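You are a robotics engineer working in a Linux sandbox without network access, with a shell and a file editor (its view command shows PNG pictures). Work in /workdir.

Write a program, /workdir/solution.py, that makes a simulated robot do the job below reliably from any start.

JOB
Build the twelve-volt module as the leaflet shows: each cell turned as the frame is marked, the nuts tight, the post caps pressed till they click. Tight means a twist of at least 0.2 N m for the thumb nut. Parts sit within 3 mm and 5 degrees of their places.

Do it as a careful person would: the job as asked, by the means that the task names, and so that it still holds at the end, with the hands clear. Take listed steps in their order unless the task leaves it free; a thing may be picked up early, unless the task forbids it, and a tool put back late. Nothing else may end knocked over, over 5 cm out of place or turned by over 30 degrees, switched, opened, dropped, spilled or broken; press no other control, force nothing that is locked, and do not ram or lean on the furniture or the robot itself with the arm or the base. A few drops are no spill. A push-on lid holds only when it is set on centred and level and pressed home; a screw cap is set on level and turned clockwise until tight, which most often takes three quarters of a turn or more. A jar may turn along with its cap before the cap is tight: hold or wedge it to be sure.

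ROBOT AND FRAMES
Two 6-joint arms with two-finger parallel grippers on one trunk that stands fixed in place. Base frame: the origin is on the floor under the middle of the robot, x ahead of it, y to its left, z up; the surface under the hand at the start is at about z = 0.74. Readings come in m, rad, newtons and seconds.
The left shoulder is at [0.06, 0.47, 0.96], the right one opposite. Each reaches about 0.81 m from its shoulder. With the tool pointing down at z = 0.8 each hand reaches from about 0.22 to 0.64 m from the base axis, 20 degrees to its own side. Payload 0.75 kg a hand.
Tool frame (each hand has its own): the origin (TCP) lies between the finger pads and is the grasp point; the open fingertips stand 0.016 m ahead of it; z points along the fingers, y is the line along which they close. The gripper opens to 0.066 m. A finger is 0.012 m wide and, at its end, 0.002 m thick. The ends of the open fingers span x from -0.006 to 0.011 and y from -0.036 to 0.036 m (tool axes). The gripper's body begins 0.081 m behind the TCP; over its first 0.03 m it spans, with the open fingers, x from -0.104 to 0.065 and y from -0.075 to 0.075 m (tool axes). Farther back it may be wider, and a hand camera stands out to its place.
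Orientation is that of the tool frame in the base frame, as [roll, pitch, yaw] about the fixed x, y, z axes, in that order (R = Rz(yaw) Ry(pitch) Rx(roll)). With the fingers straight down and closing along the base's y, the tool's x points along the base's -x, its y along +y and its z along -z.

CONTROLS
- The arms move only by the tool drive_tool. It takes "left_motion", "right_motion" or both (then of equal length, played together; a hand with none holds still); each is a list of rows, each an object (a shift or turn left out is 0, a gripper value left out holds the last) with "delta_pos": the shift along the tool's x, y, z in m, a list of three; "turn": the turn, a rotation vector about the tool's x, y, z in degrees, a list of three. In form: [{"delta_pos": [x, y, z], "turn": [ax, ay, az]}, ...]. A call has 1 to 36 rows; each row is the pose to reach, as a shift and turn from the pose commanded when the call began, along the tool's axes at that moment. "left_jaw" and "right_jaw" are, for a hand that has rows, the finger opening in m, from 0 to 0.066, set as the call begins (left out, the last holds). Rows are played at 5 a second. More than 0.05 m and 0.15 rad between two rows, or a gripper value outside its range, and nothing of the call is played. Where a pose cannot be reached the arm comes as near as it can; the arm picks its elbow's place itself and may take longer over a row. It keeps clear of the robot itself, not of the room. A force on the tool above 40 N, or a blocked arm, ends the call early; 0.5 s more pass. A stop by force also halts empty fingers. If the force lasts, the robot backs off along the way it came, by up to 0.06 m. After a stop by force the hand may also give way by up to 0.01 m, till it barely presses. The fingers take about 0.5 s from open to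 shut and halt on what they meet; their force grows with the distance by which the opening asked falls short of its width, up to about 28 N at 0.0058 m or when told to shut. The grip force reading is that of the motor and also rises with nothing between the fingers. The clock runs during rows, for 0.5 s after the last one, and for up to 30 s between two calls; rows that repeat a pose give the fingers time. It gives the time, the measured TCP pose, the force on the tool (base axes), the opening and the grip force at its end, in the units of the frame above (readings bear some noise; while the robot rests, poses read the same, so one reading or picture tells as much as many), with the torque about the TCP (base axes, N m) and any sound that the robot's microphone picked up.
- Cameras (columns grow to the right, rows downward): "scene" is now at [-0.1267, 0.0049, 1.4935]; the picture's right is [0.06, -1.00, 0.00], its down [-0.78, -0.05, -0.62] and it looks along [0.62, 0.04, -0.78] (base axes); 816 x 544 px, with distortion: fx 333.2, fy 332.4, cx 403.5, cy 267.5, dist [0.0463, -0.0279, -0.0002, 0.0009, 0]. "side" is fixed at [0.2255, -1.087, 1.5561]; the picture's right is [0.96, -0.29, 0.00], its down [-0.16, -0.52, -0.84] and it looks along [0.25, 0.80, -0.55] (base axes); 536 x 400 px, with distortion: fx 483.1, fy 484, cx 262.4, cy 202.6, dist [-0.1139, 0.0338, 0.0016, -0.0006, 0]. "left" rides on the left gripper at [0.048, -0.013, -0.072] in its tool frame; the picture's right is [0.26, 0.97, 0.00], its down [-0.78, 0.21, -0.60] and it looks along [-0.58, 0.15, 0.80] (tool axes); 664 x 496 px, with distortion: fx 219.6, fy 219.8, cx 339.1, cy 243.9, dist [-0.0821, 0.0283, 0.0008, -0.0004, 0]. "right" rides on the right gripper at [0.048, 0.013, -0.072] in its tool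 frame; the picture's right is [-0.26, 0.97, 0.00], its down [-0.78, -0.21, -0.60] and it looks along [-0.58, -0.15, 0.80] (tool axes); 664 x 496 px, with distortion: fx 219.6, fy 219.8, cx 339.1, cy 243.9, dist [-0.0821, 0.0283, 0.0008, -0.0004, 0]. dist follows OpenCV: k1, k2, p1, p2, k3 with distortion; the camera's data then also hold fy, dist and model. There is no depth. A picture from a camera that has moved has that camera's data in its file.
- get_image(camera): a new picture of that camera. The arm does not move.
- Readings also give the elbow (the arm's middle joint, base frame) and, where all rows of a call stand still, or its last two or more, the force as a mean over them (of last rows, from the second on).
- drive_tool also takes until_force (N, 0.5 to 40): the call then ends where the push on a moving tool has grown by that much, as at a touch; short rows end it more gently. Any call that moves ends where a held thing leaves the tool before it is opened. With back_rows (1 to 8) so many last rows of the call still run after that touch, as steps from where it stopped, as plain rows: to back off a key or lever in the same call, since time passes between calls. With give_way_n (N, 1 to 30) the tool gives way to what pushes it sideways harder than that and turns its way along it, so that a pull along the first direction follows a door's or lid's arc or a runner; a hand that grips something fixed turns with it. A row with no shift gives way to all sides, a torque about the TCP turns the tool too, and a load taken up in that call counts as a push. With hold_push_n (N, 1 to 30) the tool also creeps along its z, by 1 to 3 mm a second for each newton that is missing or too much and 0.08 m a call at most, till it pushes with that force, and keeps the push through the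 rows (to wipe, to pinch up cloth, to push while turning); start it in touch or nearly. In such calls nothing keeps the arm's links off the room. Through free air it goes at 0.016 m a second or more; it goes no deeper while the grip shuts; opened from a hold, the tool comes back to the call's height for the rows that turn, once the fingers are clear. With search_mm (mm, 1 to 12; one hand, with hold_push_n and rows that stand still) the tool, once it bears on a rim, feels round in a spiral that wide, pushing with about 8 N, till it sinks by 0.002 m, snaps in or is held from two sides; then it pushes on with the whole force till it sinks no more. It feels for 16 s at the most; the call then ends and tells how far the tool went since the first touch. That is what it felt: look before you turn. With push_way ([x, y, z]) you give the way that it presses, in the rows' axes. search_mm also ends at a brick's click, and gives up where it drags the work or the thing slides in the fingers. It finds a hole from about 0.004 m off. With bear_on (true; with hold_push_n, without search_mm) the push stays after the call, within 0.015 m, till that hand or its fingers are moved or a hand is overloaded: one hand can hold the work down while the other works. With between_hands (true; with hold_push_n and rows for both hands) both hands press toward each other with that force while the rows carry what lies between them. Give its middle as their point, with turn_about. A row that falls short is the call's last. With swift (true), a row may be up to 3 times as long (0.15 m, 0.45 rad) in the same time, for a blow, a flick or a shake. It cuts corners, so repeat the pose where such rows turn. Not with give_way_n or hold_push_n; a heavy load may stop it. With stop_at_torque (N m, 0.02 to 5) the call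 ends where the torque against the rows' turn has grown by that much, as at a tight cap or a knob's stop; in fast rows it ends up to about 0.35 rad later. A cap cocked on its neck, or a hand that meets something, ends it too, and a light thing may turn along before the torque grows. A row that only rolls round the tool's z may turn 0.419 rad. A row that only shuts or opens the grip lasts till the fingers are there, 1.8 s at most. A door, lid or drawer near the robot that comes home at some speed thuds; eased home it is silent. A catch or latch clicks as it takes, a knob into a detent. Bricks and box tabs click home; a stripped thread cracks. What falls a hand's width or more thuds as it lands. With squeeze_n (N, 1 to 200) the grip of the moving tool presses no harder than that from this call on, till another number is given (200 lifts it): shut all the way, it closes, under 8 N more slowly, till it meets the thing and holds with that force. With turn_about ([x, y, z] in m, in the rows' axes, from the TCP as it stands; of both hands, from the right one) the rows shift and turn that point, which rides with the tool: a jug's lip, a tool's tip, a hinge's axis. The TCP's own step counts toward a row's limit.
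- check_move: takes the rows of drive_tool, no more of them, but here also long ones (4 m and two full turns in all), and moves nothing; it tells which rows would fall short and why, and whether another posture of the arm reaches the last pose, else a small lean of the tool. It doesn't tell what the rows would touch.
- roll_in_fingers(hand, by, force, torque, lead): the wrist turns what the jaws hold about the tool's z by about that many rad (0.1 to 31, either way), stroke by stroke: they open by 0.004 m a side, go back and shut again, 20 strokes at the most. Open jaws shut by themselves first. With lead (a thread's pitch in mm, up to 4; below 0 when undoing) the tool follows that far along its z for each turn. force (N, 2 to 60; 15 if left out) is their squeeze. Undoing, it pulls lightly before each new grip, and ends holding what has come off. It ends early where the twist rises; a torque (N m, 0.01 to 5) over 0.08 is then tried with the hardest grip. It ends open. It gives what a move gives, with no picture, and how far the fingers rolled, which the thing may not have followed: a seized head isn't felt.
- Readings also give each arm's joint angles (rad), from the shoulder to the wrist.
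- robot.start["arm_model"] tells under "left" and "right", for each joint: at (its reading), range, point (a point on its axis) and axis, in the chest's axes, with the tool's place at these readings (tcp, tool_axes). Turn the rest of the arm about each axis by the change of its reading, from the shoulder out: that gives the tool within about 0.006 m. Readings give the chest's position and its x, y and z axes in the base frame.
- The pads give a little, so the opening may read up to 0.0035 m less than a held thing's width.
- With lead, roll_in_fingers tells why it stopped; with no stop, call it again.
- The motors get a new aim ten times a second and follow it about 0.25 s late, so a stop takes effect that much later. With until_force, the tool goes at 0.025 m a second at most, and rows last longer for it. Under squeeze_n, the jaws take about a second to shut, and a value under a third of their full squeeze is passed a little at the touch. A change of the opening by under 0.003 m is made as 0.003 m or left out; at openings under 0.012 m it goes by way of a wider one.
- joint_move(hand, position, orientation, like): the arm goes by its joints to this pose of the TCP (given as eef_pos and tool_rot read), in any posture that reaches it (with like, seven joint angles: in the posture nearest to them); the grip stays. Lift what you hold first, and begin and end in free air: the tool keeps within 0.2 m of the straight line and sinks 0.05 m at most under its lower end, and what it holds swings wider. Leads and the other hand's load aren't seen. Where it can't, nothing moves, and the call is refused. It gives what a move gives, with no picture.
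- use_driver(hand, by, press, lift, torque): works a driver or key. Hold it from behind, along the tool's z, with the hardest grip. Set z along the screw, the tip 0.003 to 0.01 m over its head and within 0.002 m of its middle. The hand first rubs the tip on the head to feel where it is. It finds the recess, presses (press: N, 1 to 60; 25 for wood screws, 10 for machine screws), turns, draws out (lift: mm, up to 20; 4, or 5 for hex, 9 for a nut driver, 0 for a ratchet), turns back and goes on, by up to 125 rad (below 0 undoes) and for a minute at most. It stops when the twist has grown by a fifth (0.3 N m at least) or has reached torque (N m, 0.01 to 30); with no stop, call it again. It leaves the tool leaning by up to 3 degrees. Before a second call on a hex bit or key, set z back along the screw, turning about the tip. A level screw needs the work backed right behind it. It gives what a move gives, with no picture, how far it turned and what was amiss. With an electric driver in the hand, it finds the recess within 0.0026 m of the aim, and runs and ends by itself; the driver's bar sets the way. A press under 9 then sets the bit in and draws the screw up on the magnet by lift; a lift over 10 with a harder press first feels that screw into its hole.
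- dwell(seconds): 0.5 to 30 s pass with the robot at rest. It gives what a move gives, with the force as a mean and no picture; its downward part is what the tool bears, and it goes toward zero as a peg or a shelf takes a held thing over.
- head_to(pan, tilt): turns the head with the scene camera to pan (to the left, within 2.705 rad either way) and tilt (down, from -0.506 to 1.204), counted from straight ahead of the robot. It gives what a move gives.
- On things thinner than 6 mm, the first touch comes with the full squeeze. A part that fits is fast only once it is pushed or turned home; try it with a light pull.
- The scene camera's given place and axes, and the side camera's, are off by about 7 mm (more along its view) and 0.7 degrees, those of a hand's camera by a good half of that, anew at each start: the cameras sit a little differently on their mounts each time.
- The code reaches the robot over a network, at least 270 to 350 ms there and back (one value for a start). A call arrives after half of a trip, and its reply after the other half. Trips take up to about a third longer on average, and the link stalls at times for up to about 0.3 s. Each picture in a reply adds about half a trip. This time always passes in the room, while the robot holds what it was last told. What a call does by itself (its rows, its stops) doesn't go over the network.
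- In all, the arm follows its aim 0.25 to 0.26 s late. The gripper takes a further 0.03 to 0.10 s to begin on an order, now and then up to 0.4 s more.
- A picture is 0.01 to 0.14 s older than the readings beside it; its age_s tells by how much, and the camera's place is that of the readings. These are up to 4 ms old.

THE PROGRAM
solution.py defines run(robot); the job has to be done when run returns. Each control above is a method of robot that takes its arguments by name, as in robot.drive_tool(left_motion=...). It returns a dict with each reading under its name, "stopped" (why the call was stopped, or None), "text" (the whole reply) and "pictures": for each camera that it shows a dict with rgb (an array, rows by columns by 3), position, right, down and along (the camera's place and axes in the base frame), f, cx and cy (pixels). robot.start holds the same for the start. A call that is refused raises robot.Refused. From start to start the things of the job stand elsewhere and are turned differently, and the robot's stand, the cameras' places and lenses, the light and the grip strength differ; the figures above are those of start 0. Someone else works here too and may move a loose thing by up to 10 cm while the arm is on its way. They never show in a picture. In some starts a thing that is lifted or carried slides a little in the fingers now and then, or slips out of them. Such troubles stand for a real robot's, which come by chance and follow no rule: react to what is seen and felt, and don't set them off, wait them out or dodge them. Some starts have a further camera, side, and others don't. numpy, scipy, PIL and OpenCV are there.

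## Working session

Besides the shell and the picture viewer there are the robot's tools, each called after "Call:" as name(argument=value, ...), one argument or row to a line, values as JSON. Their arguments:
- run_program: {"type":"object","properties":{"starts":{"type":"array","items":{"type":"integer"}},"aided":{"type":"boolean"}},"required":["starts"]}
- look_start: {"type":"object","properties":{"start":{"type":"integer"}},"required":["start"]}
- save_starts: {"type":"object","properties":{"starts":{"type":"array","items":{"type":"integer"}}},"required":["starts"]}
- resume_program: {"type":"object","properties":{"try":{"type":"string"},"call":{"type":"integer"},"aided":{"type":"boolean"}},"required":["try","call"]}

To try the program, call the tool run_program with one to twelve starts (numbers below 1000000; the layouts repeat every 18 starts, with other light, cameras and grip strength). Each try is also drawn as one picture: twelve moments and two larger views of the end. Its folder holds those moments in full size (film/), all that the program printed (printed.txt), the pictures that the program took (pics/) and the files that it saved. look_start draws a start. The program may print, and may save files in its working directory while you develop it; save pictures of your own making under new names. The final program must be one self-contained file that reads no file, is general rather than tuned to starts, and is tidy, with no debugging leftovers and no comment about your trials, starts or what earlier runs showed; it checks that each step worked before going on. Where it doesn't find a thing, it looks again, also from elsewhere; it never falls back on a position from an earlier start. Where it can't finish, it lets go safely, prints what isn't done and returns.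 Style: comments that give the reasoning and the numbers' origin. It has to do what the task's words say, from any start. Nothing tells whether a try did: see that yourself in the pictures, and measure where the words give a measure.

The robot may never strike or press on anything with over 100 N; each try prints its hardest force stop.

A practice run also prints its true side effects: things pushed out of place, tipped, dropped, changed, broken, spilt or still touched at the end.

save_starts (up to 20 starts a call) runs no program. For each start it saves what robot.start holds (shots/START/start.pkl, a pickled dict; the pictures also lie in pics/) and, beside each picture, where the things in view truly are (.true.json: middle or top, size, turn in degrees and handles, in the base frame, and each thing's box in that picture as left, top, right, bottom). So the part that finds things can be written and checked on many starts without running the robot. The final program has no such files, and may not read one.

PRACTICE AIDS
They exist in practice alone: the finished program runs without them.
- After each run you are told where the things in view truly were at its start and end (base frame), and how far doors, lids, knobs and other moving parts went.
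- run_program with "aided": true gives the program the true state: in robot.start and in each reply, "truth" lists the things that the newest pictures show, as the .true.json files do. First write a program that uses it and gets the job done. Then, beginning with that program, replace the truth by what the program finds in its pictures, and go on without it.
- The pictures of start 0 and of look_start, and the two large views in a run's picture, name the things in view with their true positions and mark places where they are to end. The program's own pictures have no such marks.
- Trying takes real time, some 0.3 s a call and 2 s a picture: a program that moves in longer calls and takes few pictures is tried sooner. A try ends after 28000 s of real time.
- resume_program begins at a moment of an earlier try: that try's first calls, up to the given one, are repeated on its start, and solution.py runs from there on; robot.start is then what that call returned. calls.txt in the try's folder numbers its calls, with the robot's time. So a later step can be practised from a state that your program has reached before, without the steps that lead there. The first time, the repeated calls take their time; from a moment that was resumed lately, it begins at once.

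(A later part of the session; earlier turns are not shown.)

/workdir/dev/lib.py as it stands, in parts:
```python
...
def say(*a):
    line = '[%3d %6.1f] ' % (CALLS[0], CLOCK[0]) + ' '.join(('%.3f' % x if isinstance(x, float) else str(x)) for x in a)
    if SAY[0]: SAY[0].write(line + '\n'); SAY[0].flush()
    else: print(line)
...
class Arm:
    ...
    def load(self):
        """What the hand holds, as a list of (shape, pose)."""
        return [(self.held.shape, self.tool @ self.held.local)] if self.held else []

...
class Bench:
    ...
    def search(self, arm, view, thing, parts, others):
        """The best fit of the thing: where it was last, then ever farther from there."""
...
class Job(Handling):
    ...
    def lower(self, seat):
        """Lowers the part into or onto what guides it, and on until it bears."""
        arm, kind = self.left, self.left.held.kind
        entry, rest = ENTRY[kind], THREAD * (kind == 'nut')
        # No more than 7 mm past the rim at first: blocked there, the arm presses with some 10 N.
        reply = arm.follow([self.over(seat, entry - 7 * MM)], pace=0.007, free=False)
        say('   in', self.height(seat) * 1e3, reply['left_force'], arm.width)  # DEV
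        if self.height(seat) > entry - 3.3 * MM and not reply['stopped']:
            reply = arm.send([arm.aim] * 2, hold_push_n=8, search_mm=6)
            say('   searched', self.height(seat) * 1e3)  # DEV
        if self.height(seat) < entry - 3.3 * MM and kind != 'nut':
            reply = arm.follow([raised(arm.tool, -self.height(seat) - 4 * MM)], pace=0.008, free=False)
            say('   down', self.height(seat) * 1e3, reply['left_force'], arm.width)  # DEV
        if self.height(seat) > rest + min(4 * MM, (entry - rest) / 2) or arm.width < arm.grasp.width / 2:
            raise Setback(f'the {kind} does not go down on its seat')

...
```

Call:
run_program(
  starts=[1,2,3,4,5,6,7,8,9,10,11,12],
  aided=true,
)

```text
start 1: the program ran to its end; ended at 1811 s after 908 calls; force stops 0; side effects: none; picture: runs/023_start1/film.png
truly, at the start (base frame, m): module frame middle [0.551, 0.003, 0.762], turned -91.0 degrees; red-post cell middle [0.565, 0.214, 0.793], turned -55.0 degrees; two-stud cell middle [0.584, 0.308, 0.79], turned 84.0 degrees; two-stud cell middle [0.62, 0.371, 0.79], turned -100.0 degrees; black-post cell middle [0.591, 0.453, 0.793], turned -91.0 degrees; sleeved copper link middle [0.656, -0.387, 0.747], turned -99.0 degrees; sleeved copper link middle [0.61, -0.242, 0.747], turned -90.0 degrees; sleeved copper link middle [0.417, -0.374, 0.747], turned -81.0 degrees; thumb nut middle [0.492, -0.172, 0.753], turned -97.0 degrees; thumb nut middle [0.486, -0.222, 0.753], turned -97.0 degrees; thumb nut middle [0.48, -0.272, 0.753], turned -97.0 degrees; thumb nut middle [0.543, -0.179, 0.753], turned -97.0 degrees; thumb nut middle [0.537, -0.228, 0.753], turned -97.0 degrees; thumb nut middle [0.531,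 -0.278, 0.753], turned -97.0 degrees; red post cap middle [0.424, 0.053, 0.753], turned -86.0 degrees; black post cap middle [0.387, -0.029, 0.753], turned -102.0 degrees
truly, at the end (base frame, m): module frame middle [0.412, 0.16, 0.762], turned -94.0 degrees; red-post cell middle [0.423, 0.228, 0.802], turned -94.0 degrees; two-stud cell middle [0.421, 0.181, 0.799], turned 86.0 degrees; two-stud cell middle [0.417, 0.136, 0.799], turned -93.0 degrees; black-post cell middle [0.414, 0.09, 0.802], turned 86.0 degrees; sleeved copper link middle [0.448, 0.111, 0.842], turned -94.0 degrees; sleeved copper link middle [0.454, 0.202, 0.842], turned -95.0 degrees; sleeved copper link middle [0.388, 0.161, 0.842], turned 85.0 degrees; thumb nut middle [0.455, 0.226, 0.846], turned -113.0 degrees; thumb nut middle [0.389, 0.184, 0.846], turned -111.0 degrees; thumb nut middle [0.449, 0.134, 0.846], turned -106.0 degrees; thumb nut middle [0.453, 0.179, 0.846], turned -105.0 degrees; thumb nut middle [0.386, 0.138, 0.846], turned -109.0 degrees; thumb nut middle [0.446, 0.088, 0.846], turned -98.0 degrees; red post cap middle [0.391, 0.23, 0.848], turned -136.0 degrees; black post cap middle [0.382, 0.092, 0.848], turned -24.0 degrees
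ended well at 1811.1 908

start 2: the program ran to its end; ended at 310 s after 140 calls; force stops 1, the hardest at 40 N; side effects: none; picture: runs/023_start2/film.png
truly, at the start (base frame, m): module frame middle [0.564, -0.086, 0.762], turned -100.0 degrees; red-post cell middle [0.638, 0.117, 0.793], turned -77.0 degrees; two-stud cell middle [0.487, 0.13, 0.79], turned 54.0 degrees; two-stud cell middle [0.53, 0.215, 0.79], turned -83.0 degrees; black-post cell middle [0.735, 0.224, 0.793], turned -92.0 degrees; sleeved copper link middle [0.73, -0.357, 0.747], turned -67.0 degrees; sleeved copper link middle [0.456, -0.373, 0.747], turned -88.0 degrees; sleeved copper link middle [0.624, -0.498, 0.747], turned -72.0 degrees; thumb nut middle [0.534, -0.271, 0.753], turned -87.0 degrees; thumb nut middle [0.537, -0.321, 0.753], turned -87.0 degrees; thumb nut middle [0.539, -0.371, 0.753], turned -87.0 degrees; thumb nut middle [0.586, -0.268, 0.753], turned -87.0 degrees; thumb nut middle [0.589, -0.318, 0.753], turned -87.0 degrees; thumb nut middle [0.591, -0.368, 0.753], turned -87.0 degrees; red post cap middle [0.404, -0.054, 0.753], turned -64.0 degrees; black post cap middle [0.388, -0.145, 0.753], turned -83.0 degrees
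truly, at the end (base frame, m): module frame middle [0.446, 0.198, 0.762], turned -107.0 degrees; red-post cell middle [0.638, 0.117, 0.793], turned -77.0 degrees; two-stud cell middle [0.319, 0.26, 0.79], turned 0.0 degrees; two-stud cell middle [0.54, 0.323, 0.79], turned -105.0 degrees; black-post cell middle [0.735, 0.224, 0.793], turned -92.0 degrees; sleeved copper link middle [0.73, -0.357, 0.747], turned -67.0 degrees; sleeved copper link middle [0.456, -0.373, 0.747], turned -88.0 degrees; sleeved copper link middle [0.624, -0.498, 0.747], turned -72.0 degrees; thumb nut middle [0.534, -0.271, 0.753], turned -87.0 degrees; thumb nut middle [0.537, -0.321, 0.753], turned -87.0 degrees; thumb nut middle [0.539, -0.371, 0.753], turned -87.0 degrees; thumb nut middle [0.586, -0.268, 0.753], turned -87.0 degrees; thumb nut middle [0.589, -0.318, 0.753], turned -87.0 degrees; thumb nut middle [0.591, -0.368, 0.753], turned -87.0 degrees; red post cap middle [0.32, 0.359, 0.753], turned 27.0 degrees; black post cap middle [0.357, 0.4, 0.753], turned -128.0 degrees
FAILED Setback('neither hand gets at the red-post cell') 273.2 140

start 3: the program ran to its end; ended at 1456 s after 709 calls; force stops 0; side effects: none; picture: runs/023_start3/film.png
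truly, at the start (base frame, m): module frame middle [0.519, 0.04, 0.762], turned -90.0 degrees; red-post cell middle [0.684, 0.122, 0.793], turned -81.0 degrees; two-stud cell middle [0.52, 0.276, 0.79], turned 72.0 degrees; two-stud cell middle [0.643, 0.348, 0.79], turned -127.0 degrees; black-post cell middle [0.623, 0.479, 0.793], turned -68.0 degrees; sleeved copper link middle [0.713, -0.28, 0.747], turned -68.0 degrees; sleeved copper link middle [0.641, -0.26, 0.747], turned -85.0 degrees; sleeved copper link middle [0.613, -0.363, 0.747], turned -76.0 degrees; thumb nut middle [0.462, -0.17, 0.753], turned -71.0 degrees; thumb nut middle [0.478, -0.218, 0.753], turned -71.0 degrees; thumb nut middle [0.494, -0.265, 0.753], turned -71.0 degrees; thumb nut middle [0.511, -0.154, 0.753], turned -71.0 degrees; thumb nut middle [0.527, -0.201, 0.753], turned -71.0 degrees; thumb nut middle [0.543, -0.248, 0.753], turned -71.0 degrees; red post cap middle [0.402, 0.094, 0.753], turned -92.0 degrees; black post cap middle [0.417, 0.004, 0.753], turned -88.0 degrees
truly, at the end (base frame, m): module frame middle [0.373, 0.151, 0.762], turned -61.0 degrees; red-post cell middle [0.345, 0.215, 0.802], turned -61.0 degrees; two-stud cell middle [0.368, 0.175, 0.799], turned 119.0 degrees; two-stud cell middle [0.39, 0.134, 0.799], turned -61.0 degrees; black-post cell middle [0.412, 0.094, 0.802], turned 119.0 degrees; sleeved copper link middle [0.351, 0.14, 0.842], turned -62.0 degrees; sleeved copper link middle [0.385, 0.211, 0.842], turned -62.0 degrees; sleeved copper link middle [0.429, 0.128, 0.842], turned -63.0 degrees; thumb nut middle [0.373, 0.23, 0.846], turned -107.0 degrees; thumb nut middle [0.34, 0.159, 0.846], turned -106.0 degrees; thumb nut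 middle [0.418, 0.15, 0.849], turned 126.0 degrees; thumb nut middle [0.396, 0.19, 0.846], turned -101.0 degrees; thumb nut middle [0.362, 0.119, 0.846], turned -106.0 degrees; thumb nut middle [0.543, -0.248, 0.753], turned -71.0 degrees; red post cap middle [0.318, 0.361, 0.753], turned -76.0 degrees; black post cap middle [0.357, 0.401, 0.753], turned -44.0 degrees
FAILED Setback('the frame is not to be seen') 1455.5 709

start 4: the program ran to its end; ended at 1939 s after 980 calls; force stops 0; side effects: none; picture: runs/023_start4/film.png
truly, at the start (base frame, m): module frame middle [0.587, 0.039, 0.762], turned -76.0 degrees; red-post cell middle [0.667, 0.229, 0.793], turned -96.0 degrees; two-stud cell middle [0.579, 0.299, 0.79], turned 74.0 degrees; two-stud cell middle [0.736, 0.353, 0.79], turned -110.0 degrees; black-post cell middle [0.699, 0.424, 0.793], turned -93.0 degrees; sleeved copper link middle [0.648, -0.405, 0.747], turned -122.0 degrees; sleeved copper link middle [0.722, -0.307, 0.747], turned -102.0 degrees; sleeved copper link middle [0.445, -0.4, 0.747], turned -112.0 degrees; thumb nut middle [0.512, -0.178, 0.753], turned -63.0 degrees; thumb nut middle [0.534, -0.223, 0.753], turned -63.0 degrees; thumb nut middle [0.557, -0.268, 0.753], turned -63.0 degrees; thumb nut middle [0.558, -0.155, 0.753], turned -63.0 degrees; thumb nut middle [0.581, -0.2, 0.753], turned -63.0 degrees; thumb nut middle [0.603, -0.244, 0.753], turned -63.0 degrees; red post cap middle [0.454, 0.053, 0.753], turned -91.0 degrees; black post cap middle [0.408, 0.047, 0.753], turned -105.0 degrees
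truly, at the end (base frame, m): module frame middle [0.411, 0.172, 0.762], turned -77.0 degrees; red-post cell middle [0.402, 0.24, 0.802], turned -77.0 degrees; two-stud cell middle [0.412, 0.196, 0.799], turned 103.0 degrees; two-stud cell middle [0.424, 0.151, 0.799], turned -77.0 degrees; black-post cell middle [0.434, 0.106, 0.802], turned 103.0 degrees; sleeved copper link middle [0.461, 0.136, 0.842], turned -76.0 degrees; sleeved copper link middle [0.387, 0.166, 0.842], turned 102.0 degrees; sleeved copper link middle [0.439, 0.225, 0.842], turned -77.0 degrees; thumb nut middle [0.433, 0.247, 0.846], turned -59.0 degrees; thumb nut middle [0.381, 0.189, 0.846], turned -62.0 degrees; thumb nut middle [0.455, 0.159, 0.846], turned -61.0 degrees; thumb nut middle [0.444, 0.203, 0.846], turned -55.0 degrees; thumb nut middle [0.392, 0.144, 0.846], turned -60.0 degrees; thumb nut middle [0.465, 0.113, 0.846], turned -69.0 degrees; red post cap middle [0.371, 0.233, 0.848], turned -121.0 degrees; black post cap middle [0.403, 0.099, 0.848], turned -122.0 degrees
ended well at 1938.5 980

start 5: the program ran to its end; ended at 1721 s after 876 calls; force stops 0; side effects: none; picture: runs/023_start5/film.png
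truly, at the start (base frame, m): module frame middle [0.554, 0.14, 0.762], turned -105.0 degrees; red-post cell middle [0.54, 0.314, 0.793], turned -85.0 degrees; two-stud cell middle [0.587, 0.389, 0.79], turned 108.0 degrees; two-stud cell middle [0.646, 0.472, 0.79], turned -88.0 degrees; black-post cell middle [0.485, 0.485, 0.793], turned -93.0 degrees; sleeved copper link middle [0.627, -0.154, 0.747], turned -72.0 degrees; sleeved copper link middle [0.636, -0.255, 0.747], turned -93.0 degrees; sleeved copper link middle [0.396, -0.178, 0.747], turned -52.0 degrees; thumb nut middle [0.495, -0.048, 0.753], turned -87.0 degrees; thumb nut middle [0.497, -0.098, 0.753], turned -87.0 degrees; thumb nut middle [0.5, -0.148, 0.753], turned -87.0 degrees; thumb nut middle [0.547, -0.046, 0.753], turned -87.0 degrees; thumb nut middle [0.549, -0.096, 0.753], turned -87.0 degrees; thumb nut middle [0.552, -0.146, 0.753], turned -87.0 degrees; red post cap middle [0.425, 0.022, 0.753], turned -78.0 degrees; black post cap middle [0.395, 0.158, 0.753], turned -64.0 degrees
truly, at the end (base frame, m): module frame middle [0.446, 0.17, 0.762], turned -103.0 degrees; red-post cell middle [0.467, 0.236, 0.802], turned -103.0 degrees; two-stud cell middle [0.458, 0.191, 0.799], turned 77.0 degrees; two-stud cell middle [0.448, 0.146, 0.799], turned -102.0 degrees; black-post cell middle [0.438, 0.101, 0.802], turned 77.0 degrees; sleeved copper link middle [0.422, 0.175, 0.842], turned -105.0 degrees; sleeved copper link middle [0.474, 0.117, 0.842], turned -103.0 degrees; sleeved copper link middle [0.494, 0.207, 0.842], turned 76.0 degrees; thumb nut middle [0.498, 0.229, 0.846], turned 140.0 degrees; thumb nut middle [0.427, 0.198, 0.846], turned -17.0 degrees; thumb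 nut middle [0.48, 0.14, 0.846], turned -122.0 degrees; thumb nut middle [0.489, 0.183, 0.846], turned -66.0 degrees; thumb nut middle [0.417, 0.153, 0.846], turned -106.0 degrees; thumb nut middle [0.469, 0.094, 0.846], turned -107.0 degrees; red post cap middle [0.436, 0.243, 0.848], turned -156.0 degrees; black post cap middle [0.407, 0.108, 0.848], turned -98.0 degrees
ended well at 1720.7 876

start 6: the program ran to its end; ended at 1180 s after 553 calls; force stops 1, the hardest at 40 N; side effects: wj nut is still touched; picture: runs/023_start6/film.png
truly, at the start (base frame, m): module frame middle [0.541, -0.035, 0.762], turned -81.0 degrees; red-post cell middle [0.62, 0.14, 0.793], turned -74.0 degrees; two-stud cell middle [0.494, 0.24, 0.79], turned 112.0 degrees; two-stud cell middle [0.641, 0.274, 0.79], turned -81.0 degrees; black-post cell middle [0.59, 0.338, 0.793], turned -86.0 degrees; sleeved copper link middle [0.69, -0.328, 0.747], turned -121.0 degrees; sleeved copper link middle [0.436, -0.393, 0.747], turned -84.0 degrees; sleeved copper link middle [0.536, -0.433, 0.747], turned -109.0 degrees; thumb nut middle [0.517, -0.22, 0.753], turned -96.0 degrees; thumb nut middle [0.512, -0.27, 0.753], turned -96.0 degrees; thumb nut middle [0.507, -0.32, 0.753], turned -96.0 degrees; thumb nut middle [0.568, -0.226, 0.753], turned -96.0 degrees; thumb nut middle [0.563, -0.275, 0.753], turned -96.0 degrees; thumb nut middle [0.558, -0.325, 0.753], turned -96.0 degrees; red post cap middle [0.371, 0.072, 0.753], turned -74.0 degrees; black post cap middle [0.331, 0.02, 0.753], turned -52.0 degrees
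truly, at the end (base frame, m): module frame middle [0.339, 0.161, 0.762], turned -87.0 degrees; red-post cell middle [0.342, 0.23, 0.803], turned -87.0 degrees; two-stud cell middle [0.346, 0.185, 0.8], turned 93.0 degrees; two-stud cell middle [0.348, 0.138, 0.799], turned -87.0 degrees; black-post cell middle [0.351, 0.092, 0.802], turned 93.0 degrees; sleeved copper link middle [0.317, 0.159, 0.844], turned -89.0 degrees; sleeved copper link middle [0.377, 0.209, 0.842], turned 93.0 degrees; sleeved copper link middle [0.382, 0.117, 0.842], turned 92.0 degrees; thumb nut middle [0.374, 0.233, 0.847], turned -161.0 degrees; thumb nut middle [0.512, -0.27, 0.753], turned -96.0 degrees; thumb nut middle [0.507, -0.32, 0.753], turned -96.0 degrees; thumb nut middle [0.38, 0.186, 0.85], turned 61.0 degrees; thumb nut middle [0.563, -0.275, 0.753], turned -96.0 degrees; thumb nut middle [0.558, -0.325, 0.753], turned -96.0 degrees; red post cap middle [0.318, 0.36, 0.753], turned -59.0 degrees; black post cap middle [0.278, 0.398, 0.753], turned -8.0 degrees
FAILED Setback('the nut does not come tight') 1179.8 553

start 7: the program ran to its end; ended at 1954 s after 1018 calls; force stops 0; side effects: none; picture: runs/023_start7/film.png
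truly, at the start (base frame, m): module frame middle [0.532, 0.033, 0.762], turned -96.0 degrees; red-post cell middle [0.672, 0.207, 0.793], turned -109.0 degrees; two-stud cell middle [0.689, 0.304, 0.79], turned 96.0 degrees; two-stud cell middle [0.542, 0.277, 0.79], turned -84.0 degrees; black-post cell middle [0.568, 0.367, 0.793], turned -116.0 degrees; sleeved copper link middle [0.682, -0.339, 0.747], turned -55.0 degrees; sleeved copper link middle [0.467, -0.378, 0.747], turned -105.0 degrees; sleeved copper link middle [0.622, -0.318, 0.747], turned -82.0 degrees; thumb nut middle [0.476, -0.163, 0.753], turned -86.0 degrees; thumb nut middle [0.48, -0.212, 0.753], turned -86.0 degrees; thumb nut middle [0.483, -0.262, 0.753], turned -86.0 degrees; thumb nut middle [0.528, -0.159, 0.753], turned -86.0 degrees; thumb nut middle [0.531, -0.209, 0.753], turned -86.0 degrees; thumb nut middle [0.535, -0.259, 0.753], turned -86.0 degrees; red post cap middle [0.383, 0.06, 0.753], turned -109.0 degrees; black post cap middle [0.397, -0.014, 0.753], turned -88.0 degrees
truly, at the end (base frame, m): module frame middle [0.383, 0.178, 0.762], turned -99.0 degrees; red-post cell middle [0.4, 0.246, 0.802], turned -99.0 degrees; two-stud cell middle [0.387, 0.154, 0.799], turned -99.0 degrees; two-stud cell middle [0.394, 0.2, 0.799], turned 81.0 degrees; black-post cell middle [0.38, 0.109, 0.802], turned 81.0 degrees; sleeved copper link middle [0.414, 0.126, 0.842], turned -99.0 degrees; sleeved copper link middle [0.429, 0.217, 0.842], turned 81.0 degrees; sleeved copper link middle [0.359, 0.183, 0.842], turned -100.0 degrees; thumb nut middle [0.432, 0.241, 0.846], turned -109.0 degrees; thumb nut middle [0.362, 0.205, 0.846], turned -104.0 degrees; thumb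 nut middle [0.419, 0.149, 0.846], turned -100.0 degrees; thumb nut middle [0.426, 0.195, 0.846], turned -109.0 degrees; thumb nut middle [0.355, 0.159, 0.846], turned -112.0 degrees; thumb nut middle [0.412, 0.104, 0.846], turned -92.0 degrees; red post cap middle [0.369, 0.251, 0.848], turned -147.0 degrees; black post cap middle [0.348, 0.114, 0.848], turned -98.0 degrees
ended well at 1953.6 1018

start 8: the program ran to its end; ended at 1966 s after 1010 calls; force stops 2, the hardest at 41 N; side effects: none; picture: runs/023_start8/film.png
truly, at the start (base frame, m): module frame middle [0.524, -0.118, 0.762], turned -93.0 degrees; red-post cell middle [0.469, 0.097, 0.793], turned -114.0 degrees; two-stud cell middle [0.651, 0.152, 0.79], turned 83.0 degrees; two-stud cell middle [0.605, 0.234, 0.79], turned -81.0 degrees; black-post cell middle [0.475, 0.209, 0.793], turned -124.0 degrees; sleeved copper link middle [0.673, -0.538, 0.747], turned -99.0 degrees; sleeved copper link middle [0.616, -0.495, 0.747], turned -71.0 degrees; sleeved copper link middle [0.474, -0.548, 0.747], turned -86.0 degrees; thumb nut middle [0.433, -0.323, 0.753], turned -87.0 degrees; thumb nut middle [0.435, -0.373, 0.753], turned -87.0 degrees; thumb nut middle [0.438, -0.423, 0.753], turned -87.0 degrees; thumb nut middle [0.484, -0.321, 0.753], turned -87.0 degrees; thumb nut middle [0.487, -0.37, 0.753], turned -87.0 degrees; thumb nut middle [0.49, -0.42, 0.753], turned -87.0 degrees; red post cap middle [0.34, -0.078, 0.753], turned -83.0 degrees; black post cap middle [0.381, -0.04, 0.753], turned -101.0 degrees
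truly, at the end (base frame, m): module frame middle [0.367, 0.177, 0.762], turned -97.0 degrees; red-post cell middle [0.383, 0.245, 0.802], turned -97.0 degrees; two-stud cell middle [0.371, 0.153, 0.799], turned -97.0 degrees; two-stud cell middle [0.377, 0.199, 0.799], turned 83.0 degrees; black-post cell middle [0.366, 0.107, 0.802], turned 83.0 degrees; sleeved copper link middle [0.399, 0.126, 0.842], turned -96.0 degrees; sleeved copper link middle [0.343, 0.179, 0.842], turned 82.0 degrees; sleeved copper link middle [0.413, 0.218, 0.842], turned 83.0 degrees; thumb nut middle [0.414, 0.241, 0.846], turned 143.0 degrees; thumb nut middle [0.345, 0.203, 0.846], turned -72.0 degrees; thumb nut middle [0.403, 0.149, 0.846], turned -57.0 degrees; thumb nut middle [0.409, 0.195, 0.846], turned -75.0 degrees; thumb nut middle [0.339, 0.157, 0.846], turned -75.0 degrees; thumb nut middle [0.398, 0.103, 0.846], turned -58.0 degrees; red post cap middle [0.351, 0.249, 0.848], turned -161.0 degrees; black post cap middle [0.334, 0.111, 0.848], turned 126.0 degrees
ended well at 1966.3 1010

start 9: the program ran to its end; ended at 1960 s after 1014 calls; force stops 1, the hardest at 40 N; side effects: none; picture: runs/023_start9/film.png
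truly, at the start (base frame, m): module frame middle [0.596, -0.032, 0.762], turned -85.0 degrees; red-post cell middle [0.613, 0.153, 0.793], turned -122.0 degrees; two-stud cell middle [0.578, 0.249, 0.79], turned 99.0 degrees; two-stud cell middle [0.547, 0.324, 0.79], turned -73.0 degrees; black-post cell middle [0.697, 0.411, 0.793], turned -63.0 degrees; sleeved copper link middle [0.737, -0.429, 0.747], turned -108.0 degrees; sleeved copper link middle [0.683, -0.363, 0.747], turned -73.0 degrees; sleeved copper link middle [0.63, -0.417, 0.747], turned -102.0 degrees; thumb nut middle [0.475, -0.232, 0.753], turned -86.0 degrees; thumb nut middle [0.478, -0.282, 0.753], turned -86.0 degrees; thumb nut middle [0.481, -0.332, 0.753], turned -86.0 degrees; thumb nut middle [0.527, -0.229, 0.753], turned -86.0 degrees; thumb nut middle [0.53, -0.279, 0.753], turned -86.0 degrees; thumb nut middle [0.533, -0.329, 0.753], turned -86.0 degrees; red post cap middle [0.472, -0.063, 0.753], turned -61.0 degrees; black post cap middle [0.448, 0.034, 0.753], turned -64.0 degrees
truly, at the end (base frame, m): module frame middle [0.389, 0.164, 0.762], turned -91.0 degrees; red-post cell middle [0.396, 0.232, 0.802], turned -91.0 degrees; two-stud cell middle [0.396, 0.186, 0.799], turned 89.0 degrees; two-stud cell middle [0.395, 0.14, 0.799], turned -91.0 degrees; black-post cell middle [0.395, 0.095, 0.802], turned 89.0 degrees; sleeved copper link middle [0.427, 0.116, 0.842], turned -93.0 degrees; sleeved copper link middle [0.428, 0.208, 0.842], turned -92.0 degrees; sleeved copper link middle [0.364, 0.164, 0.842], turned 88.0 degrees; thumb nut middle [0.428, 0.232, 0.846], turned -157.0 degrees; thumb nut middle [0.364, 0.187, 0.846], turned -156.0 degrees; thumb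 nut middle [0.427, 0.14, 0.846], turned 96.0 degrees; thumb nut middle [0.428, 0.186, 0.846], turned -142.0 degrees; thumb nut middle [0.363, 0.14, 0.846], turned -132.0 degrees; thumb nut middle [0.427, 0.094, 0.846], turned -137.0 degrees; red post cap middle [0.364, 0.233, 0.848], turned 49.0 degrees; black post cap middle [0.363, 0.095, 0.848], turned -94.0 degrees
ended well at 1959.9 1014

start 10: the program ran to its end; ended at 563 s after 259 calls; force stops 1, the hardest at 40 N; side effects: wj prism is still touched; picture: runs/023_start10/film.png
truly, at the start (base frame, m): module frame middle [0.539, -0.091, 0.762], turned -93.0 degrees; red-post cell middle [0.629, 0.061, 0.793], turned -92.0 degrees; two-stud cell middle [0.646, 0.172, 0.79], turned 77.0 degrees; two-stud cell middle [0.52, 0.291, 0.79], turned -89.0 degrees; black-post cell middle [0.579, 0.37, 0.793], turned -103.0 degrees; sleeved copper link middle [0.719, -0.481, 0.747], turned -104.0 degrees; sleeved copper link middle [0.71, -0.342, 0.747], turned -63.0 degrees; sleeved copper link middle [0.446, -0.429, 0.747], turned -110.0 degrees; thumb nut middle [0.566, -0.278, 0.753], turned -90.0 degrees; thumb nut middle [0.566, -0.328, 0.753], turned -90.0 degrees; thumb nut middle [0.567, -0.378, 0.753], turned -90.0 degrees; thumb nut middle [0.618, -0.278, 0.753], turned -90.0 degrees; thumb nut middle [0.618, -0.328, 0.753], turned -90.0 degrees; thumb nut middle [0.619, -0.378, 0.753], turned -90.0 degrees; red post cap middle [0.376, -0.154, 0.753], turned -93.0 degrees; black post cap middle [0.364, -0.073, 0.753], turned -119.0 degrees
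truly, at the end (base frame, m): module frame middle [0.386, 0.175, 0.762], turned -100.0 degrees; red-post cell middle [0.497, 0.267, 0.764], turned -159.0 degrees; two-stud cell middle [0.447, 0.366, 0.813], turned 104.0 degrees; two-stud cell middle [0.493, 0.446, 0.79], turned -75.0 degrees; black-post cell middle [0.579, 0.37, 0.793], turned -103.0 degrees; sleeved copper link middle [0.719, -0.481, 0.747], turned -104.0 degrees; sleeved copper link middle [0.71, -0.342, 0.747], turned -63.0 degrees; sleeved copper link middle [0.446, -0.429, 0.747], turned -110.0 degrees; thumb nut middle [0.566, -0.278, 0.753], turned -90.0 degrees; thumb nut middle [0.566, -0.328, 0.753], turned -90.0 degrees; thumb nut middle [0.567, -0.378, 0.753], turned -90.0 degrees; thumb nut middle [0.618, -0.278, 0.753], turned -90.0 degrees; thumb nut middle [0.618, -0.328, 0.753], turned -90.0 degrees; thumb nut middle [0.619, -0.378, 0.753], turned -90.0 degrees; red post cap middle [0.319, 0.36, 0.753], turned 86.0 degrees; black post cap middle [0.356, 0.401, 0.753], turned 26.0 degrees
FAILED Setback('the red-post cell does not sit in the hand as it should') 562.1 259

start 11: the program ran to its end; ended at 1906 s after 954 calls; force stops 1, the hardest at 40 N; side effects: none; picture: runs/023_start11/film.png
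truly, at the start (base frame, m): module frame middle [0.568, -0.08, 0.762], turned -103.0 degrees; red-post cell middle [0.672, 0.111, 0.793], turned -110.0 degrees; two-stud cell middle [0.507, 0.165, 0.79], turned 100.0 degrees; two-stud cell middle [0.653, 0.27, 0.79], turned -69.0 degrees; black-post cell middle [0.513, 0.269, 0.793], turned -86.0 degrees; sleeved copper link middle [0.638, -0.496, 0.747], turned -85.0 degrees; sleeved copper link middle [0.461, -0.372, 0.747], turned -76.0 degrees; sleeved copper link middle [0.458, -0.503, 0.747], turned -106.0 degrees; thumb nut middle [0.58, -0.278, 0.753], turned -93.0 degrees; thumb nut middle [0.577, -0.328, 0.753], turned -93.0 degrees; thumb nut middle [0.573, -0.378, 0.753], turned -93.0 degrees; thumb nut middle [0.631, -0.281, 0.753], turned -93.0 degrees; thumb nut middle [0.628, -0.331, 0.753], turned -93.0 degrees; thumb nut middle [0.625, -0.381, 0.753], turned -93.0 degrees; red post cap middle [0.375, -0.078, 0.753], turned -106.0 degrees; black post cap middle [0.384, -0.019, 0.753], turned -120.0 degrees
truly, at the end (base frame, m): module frame middle [0.4, 0.172, 0.762], turned -108.0 degrees; red-post cell middle [0.428, 0.236, 0.802], turned -108.0 degrees; two-stud cell middle [0.414, 0.192, 0.799], turned 72.0 degrees; two-stud cell middle [0.4, 0.148, 0.799], turned -108.0 degrees; black-post cell middle [0.386, 0.104, 0.802], turned 72.0 degrees; sleeved copper link middle [0.424, 0.115, 0.842], turned -106.0 degrees; sleeved copper link middle [0.452, 0.204, 0.842], turned -109.0 degrees; sleeved copper link middle [0.378, 0.179, 0.842], turned -108.0 degrees; thumb nut middle [0.458, 0.227, 0.846], turned -96.0 degrees; thumb nut middle [0.384, 0.202, 0.846], turned -85.0 degrees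; thumb nut middle [0.431, 0.138, 0.846], turned -89.0 degrees; thumb nut middle [0.445, 0.182, 0.846], turned -94.0 degrees; thumb nut middle [0.37, 0.157, 0.846], turned -90.0 degrees; thumb nut middle [0.417, 0.094, 0.846], turned -84.0 degrees; red post cap middle [0.397, 0.246, 0.848], turned -114.0 degrees; black post cap middle [0.356, 0.113, 0.848], turned -160.0 degrees
ended well at 1906.0 954

start 12: the program ran to its end; ended at 1764 s after 913 calls; force stops 0; side effects: none; picture: runs/023_start12/film.png
truly, at the start (base frame, m): module frame middle [0.526, 0.031, 0.762], turned -87.0 degrees; red-post cell middle [0.554, 0.222, 0.793], turned -60.0 degrees; two-stud cell middle [0.682, 0.276, 0.79], turned 105.0 degrees; two-stud cell middle [0.583, 0.375, 0.79], turned -97.0 degrees; black-post cell middle [0.534, 0.488, 0.793], turned -75.0 degrees; sleeved copper link middle [0.693, -0.298, 0.747], turned -122.0 degrees; sleeved copper link middle [0.468, -0.413, 0.747], turned -106.0 degrees; sleeved copper link middle [0.395, -0.341, 0.747], turned -111.0 degrees; thumb nut middle [0.552, -0.149, 0.753], turned -109.0 degrees; thumb nut middle [0.536, -0.196, 0.753], turned -109.0 degrees; thumb nut middle [0.519, -0.244, 0.753], turned -109.0 degrees; thumb nut middle [0.601, -0.166, 0.753], turned -109.0 degrees; thumb nut middle [0.585, -0.213, 0.753], turned -109.0 degrees; thumb nut middle [0.569, -0.261, 0.753], turned -109.0 degrees; red post cap middle [0.367, 0.024, 0.753], turned -89.0 degrees; black post cap middle [0.418, 0.013, 0.753], turned -105.0 degrees
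truly, at the end (base frame, m): module frame middle [0.418, 0.163, 0.762], turned -89.0 degrees; red-post cell middle [0.423, 0.231, 0.802], turned -89.0 degrees; two-stud cell middle [0.425, 0.139, 0.799], turned -89.0 degrees; two-stud cell middle [0.424, 0.185, 0.799], turned 91.0 degrees; black-post cell middle [0.427, 0.094, 0.802], turned 91.0 degrees; sleeved copper link middle [0.459, 0.118, 0.842], turned -86.0 degrees; sleeved copper link middle [0.394, 0.161, 0.842], turned -90.0 degrees; sleeved copper link middle [0.457, 0.21, 0.842], turned -89.0 degrees; thumb nut middle [0.455, 0.232, 0.846], turned -117.0 degrees; thumb nut middle [0.456, 0.186, 0.846], turned -118.0 degrees; thumb nut middle [0.393, 0.139, 0.846], turned -120.0 degrees; thumb nut middle [0.392, 0.184, 0.846], turned -117.0 degrees; thumb nut middle [0.457, 0.14, 0.846], turned -118.0 degrees; thumb nut middle [0.459, 0.094, 0.846], turned -101.0 degrees; red post cap middle [0.391, 0.231, 0.848], turned -102.0 degrees; black post cap middle [0.395, 0.093, 0.848], turned -176.0 degrees
ended well at 1764.3 913
```

```bash
cd /workdir; cat > dev/ev.py <<'EOF'
"""ev.py RUNPREFIX : notable events per start"""
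import sys,glob,re
for d in sorted(glob.glob(f'/workdir/runs/{sys.argv[1]}*'),key=lambda d:(d.split('_start')[0],int(d.split('start')[-1]))):
    L=open(d+'/say.txt').read().split('\n'); out=[]; ctx=''
    for l in L:
        m=re.match(r'\[ *(\d+) +[\d.]+\] +(.*)',l)
        if not m: continue
        c,t=m.groups()
        if t.startswith(('take','carry','draw ','drag')): ctx=re.sub(r' *[\[\d].*','',t)
        if t.startswith('STOPPED') and 'torque grew' not in t and 'it sank' not in t: out.append(f'{c} {ctx}: '+re.sub(r'STOPPED drive_tool stopped in |\(the readings.*|; the commanded.*','',t))
        elif t.startswith('SETBACK'): out.append(f'{c} {ctx}: {t[8:110]}')
        elif t.startswith('searched'): out.append(f'{c} {ctx[5:]} {t[:13]}')
        elif t.startswith('TEXT') and 'heard' in t and 'snap' not in t: out.append(f'{c} {ctx}: '+re.search(r'heard: [^|]*',t).group(0))
        elif t.startswith('NOTE'): out.append(f'{c} {t[5:120]}')
    print(d.split('/')[-1],'|',' | '.join(out),'|',open(d+'/printed.txt').read().strip().split('\n')[-1][:80] if len(sys.argv)>2 else '')
EOF
python3 dev/ev.py 023
```

```text
023_start1 | 268 take link: row 8 (left hand): the held thing left the tool | 268 take link: Setback('the left arm stopped: stopped in row 8 (left hand): the held thing left the tool; the command | 297 link searched 2.71 | 
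023_start2 | 96 drag right: row 22 (right hand): the force on the tool passed its limit at 40 N  | 126 drag left: Setback('neither hand gets at the red-post cell') | 134 drag left: Setback('neither hand gets at the red-post cell') | 135 drag left: Setback('neither hand gets at the red-post cell') | 136 drag left: Setback('neither hand gets at the red-post cell') | 137 drag left: Setback('neither hand gets at the red-post cell') | 138 drag left: Setback('neither hand gets at the red-post cell') | 139 drag left: Setback('neither hand gets at the red-post cell') | 140 drag left: Setback('neither hand gets at the red-post cell') | 
023_start3 | 56 drag left: Moved('the frame stands elsewhere') | 82 draw red-post cell left: Moved('the red-post cell stands elsewhere') | 84 draw red-post cell left: Moved('the red-post cell stands elsewhere') | 86 draw red-post cell left: Moved('the red-post cell stands elsewhere') | 674 take nut: row 16 (left hand): the arm was blocked (hand on something outside) | 
023_start4 | 246 link searched 8.40 | 247 take link: Setback('the link does not go down on its seat') | 283 carry link right: row 7 (right hand): the held thing left the tool | 283 carry link right: Setback('the right arm stopped: stopped in row 7 (right hand): the held thing left the tool; the comma | 313 take link: row 7 (left hand): the held thing left the tool | 313 take link: Setback('the left arm stopped: stopped in row 7 (left hand): the held thing left the tool; the command | 
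023_start5 | 35 carry black cap left: Moved('the black cap stands elsewhere') | 
023_start6 | 61 drag right: row 29 (right hand): the force on the tool passed its limit at 40 N  | 428 nut searched 4.97 | 
023_start7 | 83 carry cell left: row 7 (left hand): the held thing left the tool | 83 carry cell left: Setback('the left arm stopped: stopped in row 7 (left hand): the held thing left the tool; the command | 124 take red-post cell: Setback('the frame is not to be seen') | 
023_start8 | 85 drag right: row 23 (right hand): the force on the tool passed its limit at 40 N  | 122 drag right: row 5 (right hand): the force on the tool passed its limit at 41 N  | 268 black-post cell searched 28.3 | 269 take black-post cell: Setback('the black-post cell does not go down on its seat') | 428 take nut: Moved('the nut stands elsewhere') | 
023_start9 | 62 drag right: row 28 (right hand): the force on the tool passed its limit at 40 N  | 727 nut searched 5.82 | 
023_start10 | 73 drag right: row 23 (right hand): the force on the tool passed its limit at 40 N  | 131 draw cell left: Setback('neither hand gets at the red-post cell') | 189 red-post cell searched 36.2 | 189 take red-post cell: Setback('the red-post cell does not go down on its seat') | 208 take red-post cell: row 10 (left hand): the held thing left the tool | 208 take red-post cell: Setback('the left arm stopped: stopped in row 10 (left hand): the held thing left the tool; the comman | 225 take red-post cell: row 13 (left hand): the held thing left the tool | 225 take red-post cell: Setback('the left arm stopped: stopped in row 13 (left hand): the held thing left the tool; the comman | 252 take red-post cell: Setback('the red-post cell does not go down on its seat') | 255 take red-post cell: Setback('the red-post cell does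 not sit in the hand as it should') | 257 take red-post cell: Setback('the red-post cell does not sit in the hand as it should') | 259 take red-post cell: Setback('the red-post cell does not sit in the hand as it should') | 
023_start11 | 67 carry black cap left: Moved('the black cap stands elsewhere') | 98 drag right: row 26 (right hand): the force on the tool passed its limit at 40 N  | 
023_start12 |  | 
```

```bash
cd /workdir; cat > dev/tr.py <<'EOF'
"""tr.py RUN a b [kinds..] : truth between calls"""
import sys,pickle,numpy as np
np.set_printoptions(precision=0,suppress=True,linewidth=200)
d=pickle.load(open(f'/workdir/runs/{sys.argv[1]}/log.pkl','rb')); a,b=int(sys.argv[2]),int(sys.argv[3]); last=None
for r in d['replies']:
    if a<=r['call']<=b and r['name']=='get_image':
        t=[f"{t['name'][:7]} {(np.array(t['centre'])*1e3).astype(int).tolist()} y{t['yaw']:.0f} t{t['tilt']}" for t in r['reply'].get('truth') or [] if any(k in t['name'] for k in sys.argv[4:])]
        new=[x for x in t if last is None or x not in last]; last=t+(last or [])[:20]
        if new: print(r['call'],r['kw']['camera'],'; '.join(new))
EOF
cat > dev/sl.sh <<'EOF'
#!/bin/bash
# sl.sh RUN a b : say lines between calls
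awk -v a=$2 -v b=$3 '{c=substr($0,2,4)+0; if ($0 ~ /^\[/ && c>=a && c<=b) print}' /workdir/runs/$1/say.txt | grep -v "seen\|brass\|CHECKPOINT\|TEXT.*stopped" | cut -c1-${4:-170}
EOF
chmod +x dev/sl.sh; dev/sl.sh 023_start10 170 260 | grep -v "spot \|focus\|learn"; python3 dev/tr.py 023_start10 170 260 cell frame
```

```text
[173  389.3]    at grasp red-post cell [ 2.6   1.15  1.42 -0.11 -0.26 -0.05]
[174  390.8]    shut 0.034 33.300
[176  398.1]    direct frame 0.599 359 [ 5.45 -0.01 -0.5   0.38 -0.64 -0.11]
[176  398.1]    held red-post cell 0.920 150 [ 0.72 -0.47  0.39  0.35  0.11 -0.03]
[176  398.1]    line up [-6.05 -1.99 24.26 -0.88  0.04  0.32]
[178  400.8]    direct frame 0.819 349 [-0.08  0.46  0.12  0.09 -0.32  0.13]
[178  400.8]    held red-post cell 0.919 161 [ 0.66 -2.51 -0.44  1.64  0.39 -0.25]
[178  400.8]    line up [-1.21 -0.97 -2.23 -1.47  1.1   0.02]
[180  403.2]    direct frame 0.881 320 [-0.13 -0.5  -0.11 -0.01  0.34 -0.17]
[180  403.2]    held red-post cell 0.919 161 [-0.02 -1.04 -0.04  0.75  0.04  0.  ]
[180  403.2]    line up [ 0.08 -1.45  2.15 -0.87 -0.46  0.04]
[182  405.5]    direct frame 0.812 313 [ 0.05 -0.03 -0.03  0.03 -0.22  0.09]
[182  405.5]    held red-post cell 0.813 182 [ 0.53 -2.1  -0.42  1.5   0.43 -0.08]
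[182  405.5]    line up [ 0.95 -1.25 -0.72 -1.11  0.8  -0.29]
[184  407.9]    direct frame 0.857 308 [-0.34 -0.04  0.1   0.01  0.22 -0.06]
[184  407.9]    held red-post cell 0.798 183 [ 0.19 -1.3  -0.31  0.92  0.1   0.03]
[184  407.9]    line up [-0.12 -1.41  0.95 -1.06  0.14 -0.03]
[186  410.4]    direct frame 0.841 301 [-0.07  0.02 -0.01 -0.    0.05 -0.02]
[186  410.4]    held red-post cell 0.824 182 [-0.01 -0.8  -0.2   0.58  0.01 -0.01]
[186  410.4]    line up [-0.32 -1.51 -1.05 -0.49  0.04  0.17]
[188  414.1]    in 35.571 [1.2, -1.7, 14.0] 0.034
[189  426.7] TEXT drive_tool the left tool went since the first touch: [-0.0038, 0.0107, 0.0006]
[189  426.7]    searched 36.290
[189  426.7] SETBACK Setback('the red-post cell does not go down on its seat')
[191  432.9]    held red-post cell 0.634 175 [ 0.36  1.15  0.24 -0.78  0.3   0.3 ]
[192  434.8]    set down red-post cell [ 2.12  2.66  0.35 -0.04 -0.25 -0.01]
[201  448.1] take red-post cell [543.22 266.41 740.  ]
[203  458.5]    direct red-post cell 0.903 217 [ 5.78 -2.41 -0.19  0.2  -0.08 -0.98]
[205  460.8]    direct red-post cell 0.977 177 [-0.33  0.13 -0.35  0.09 -0.26  0.06]
[206  462.9]    at grasp red-post cell [ 0.24 -0.21 -0.57 -0.01  0.08  0.03]
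[207  464.3]    shut 0.034 33.400
[208  467.8] STOPPED drive_tool stopped in row 10 (left hand): the held thing left the tool; the commanded pose is now the measured one
[208  467.8] SETBACK Setback('the left arm stopped: stopped in row 10 (left hand): the held thing left the tool; the commanded pose is now the measured one')
[214  476.3] take red-post cell [541.25 272.67 740.  ]
[216  486.2]    direct red-post cell 0.908 217 [ 5.48 -2.17 -0.46  0.22 -0.11 -0.41]
[218  488.5]    direct red-post cell 0.977 177 [-0.22  0.03 -0.08  0.04 -0.21  0.06]
[223  496.3]    at grasp red-post cell [-0.6  -0.3   0.15 -0.03 -0.09  0.01]
[224  498.1]    shut 0.034 33.500
[225  501.6] STOPPED drive_tool stopped in row 13 (left hand): the held thing left the tool; the commanded pose is now the measured one
[225  501.6] SETBACK Setback('the left arm stopped: stopped in row 13 (left hand): the held thing left the tool; the commanded pose is now the measured one')
[231  509.8] take red-post cell [353.53 461.18 740.  ]
[233  517.5]    direct red-post cell 0.543 162 [-2.63 -0.43  0.52 -0.   -0.13 -0.28]
[235  519.9]    direct red-post cell 0.872 180 [-0.72 -0.06  0.13  0.11  0.07 -0.06]
[236  522.0]    at grasp red-post cell [-0.38 -0.63  0.05 -0.28 -0.11 -0.32]
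[237  523.5]    shut 0.034 32.800
[239  531.0]    direct frame 0.916 311 [ 5.67 -1.81  0.6  -0.15 -0.45 -0.29]
[239  531.0]    held red-post cell 0.778 167 [-0.04  0.    1.01 -0.06 -0.32 -0.25]
[239  531.0]    line up [-6.89  0.81 21.38  0.34  1.04  0.19]
[241  533.4]    direct frame 0.886 245 [-0.26  0.56  0.44 -0.03 -0.02  0.16]
[241  533.4]    held red-post cell 0.778 167 [ 2.11 -0.11 -0.56  0.02  1.18 -0.21]
[241  533.4]    line up [ 1.94 -0.96 -0.57 -0.08 -1.12  0.15]
[243  535.6]    direct frame 0.900 269 [-0.17 -0.22 -0.29 -0.07 -0.04  0.01]
[243  535.6]    held red-post cell 0.606 165 [ 3.11 -0.59 -0.53  0.45  2.02 -0.18]
[243  535.6]    line up [ 1.42 -1.32  0.94 -0.13 -2.15  0.26]
[245  537.6]    direct frame 0.858 289 [ 0.25 -0.09 -0.02  0.05  0.02  0.04]
[245  537.6]    held red-post cell 0.491 173 [ 3.32 -0.68 -1.3   0.54  2.14 -0.15]
[245  537.6]    line up [ 1.72 -1.41  1.21 -0.16 -2.2   0.02]
[247  539.5]    direct frame 0.871 286 [-0.13  0.3  -0.28 -0.04  0.19  0.03]
[247  539.5]    held red-post cell 0.476 164 [ 2.17  0.13 -1.27 -0.15  1.61  0.11]
[247  539.5]    line up [ 2.   -0.73  1.86 -0.45 -2.03 -0.26]
[249  541.5]    direct frame 0.822 292 [ 0.13  0.06 -0.08  0.02  0.2   0.05]
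[249  541.5]    held red-post cell 0.484 161 [ 2.58  0.04 -1.22 -0.07  1.63 -0.07]
[249  541.5]    line up [ 1.93 -1.12  0.39 -0.24 -1.67  0.24]
[251  545.2]    in 31.744 [5.5, -2.5, 3.9] 0.034
[252  547.3]    down 15.681 [6.3, -0.1, 23.2] 0.034
[252  547.3] SETBACK Setback('the red-post cell does not go down on its seat')
[255  557.8]    held red-post cell 0.271 170 [-7.49 -0.05 -0.05  0.01 -5.97  0.37]
[255  557.8] SETBACK Setback('the red-post cell does not sit in the hand as it should')
[257  559.9]    held red-post cell 0.262 164 [-3.66  0.01 -1.29  0.01 -3.47  0.11]
[257  559.9] SETBACK Setback('the red-post cell does not sit in the hand as it should')
[259  562.1]    held red-post cell 0.275 160 [-4.49  0.   -0.78  0.02 -3.87  0.07]
[259  562.1] SETBACK Setback('the red-post cell does not sit in the hand as it should')
[259  562.1] Traceback (most recent call last):
176 left module  [386, 175, 762] y-100 t0; red-pos [400, 240, 871] y-99 t1; two-stu [355, 464, 790] y90 t0; two-stu [493, 446, 790] y-75 t0; black-p [579, 370, 793] y-103 t0
178 left red-pos [405, 242, 844] y-100 t0
180 left red-pos [406, 241, 848] y-100 t2
182 left red-pos [408, 242, 845] y-100 t3
184 left red-pos [407, 243, 846] y-100 t4
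186 left red-pos [407, 242, 844] y-100 t5
191 left red-pos [532, 274, 796] y-164 t4
201 scene red-pos [542, 269, 793] y-165 t0
214 scene red-pos [540, 275, 793] y-167 t0
231 scene red-pos [497, 267, 764] y-159 t82
239 left two-stu [400, 241, 865] y-99 t1
241 left two-stu [405, 241, 843] y-100 t0
243 left two-stu [403, 240, 844] y-100 t1
245 left two-stu [401, 240, 843] y-100 t3
247 left two-stu [401, 241, 842] y-100 t5
249 left two-stu [400, 241, 840] y-100 t7
255 left two-stu [446, 368, 812] y104 t26
257 left two-stu [443, 369, 811] y104 t26
259 left two-stu [447, 366, 813] y104 t27
```

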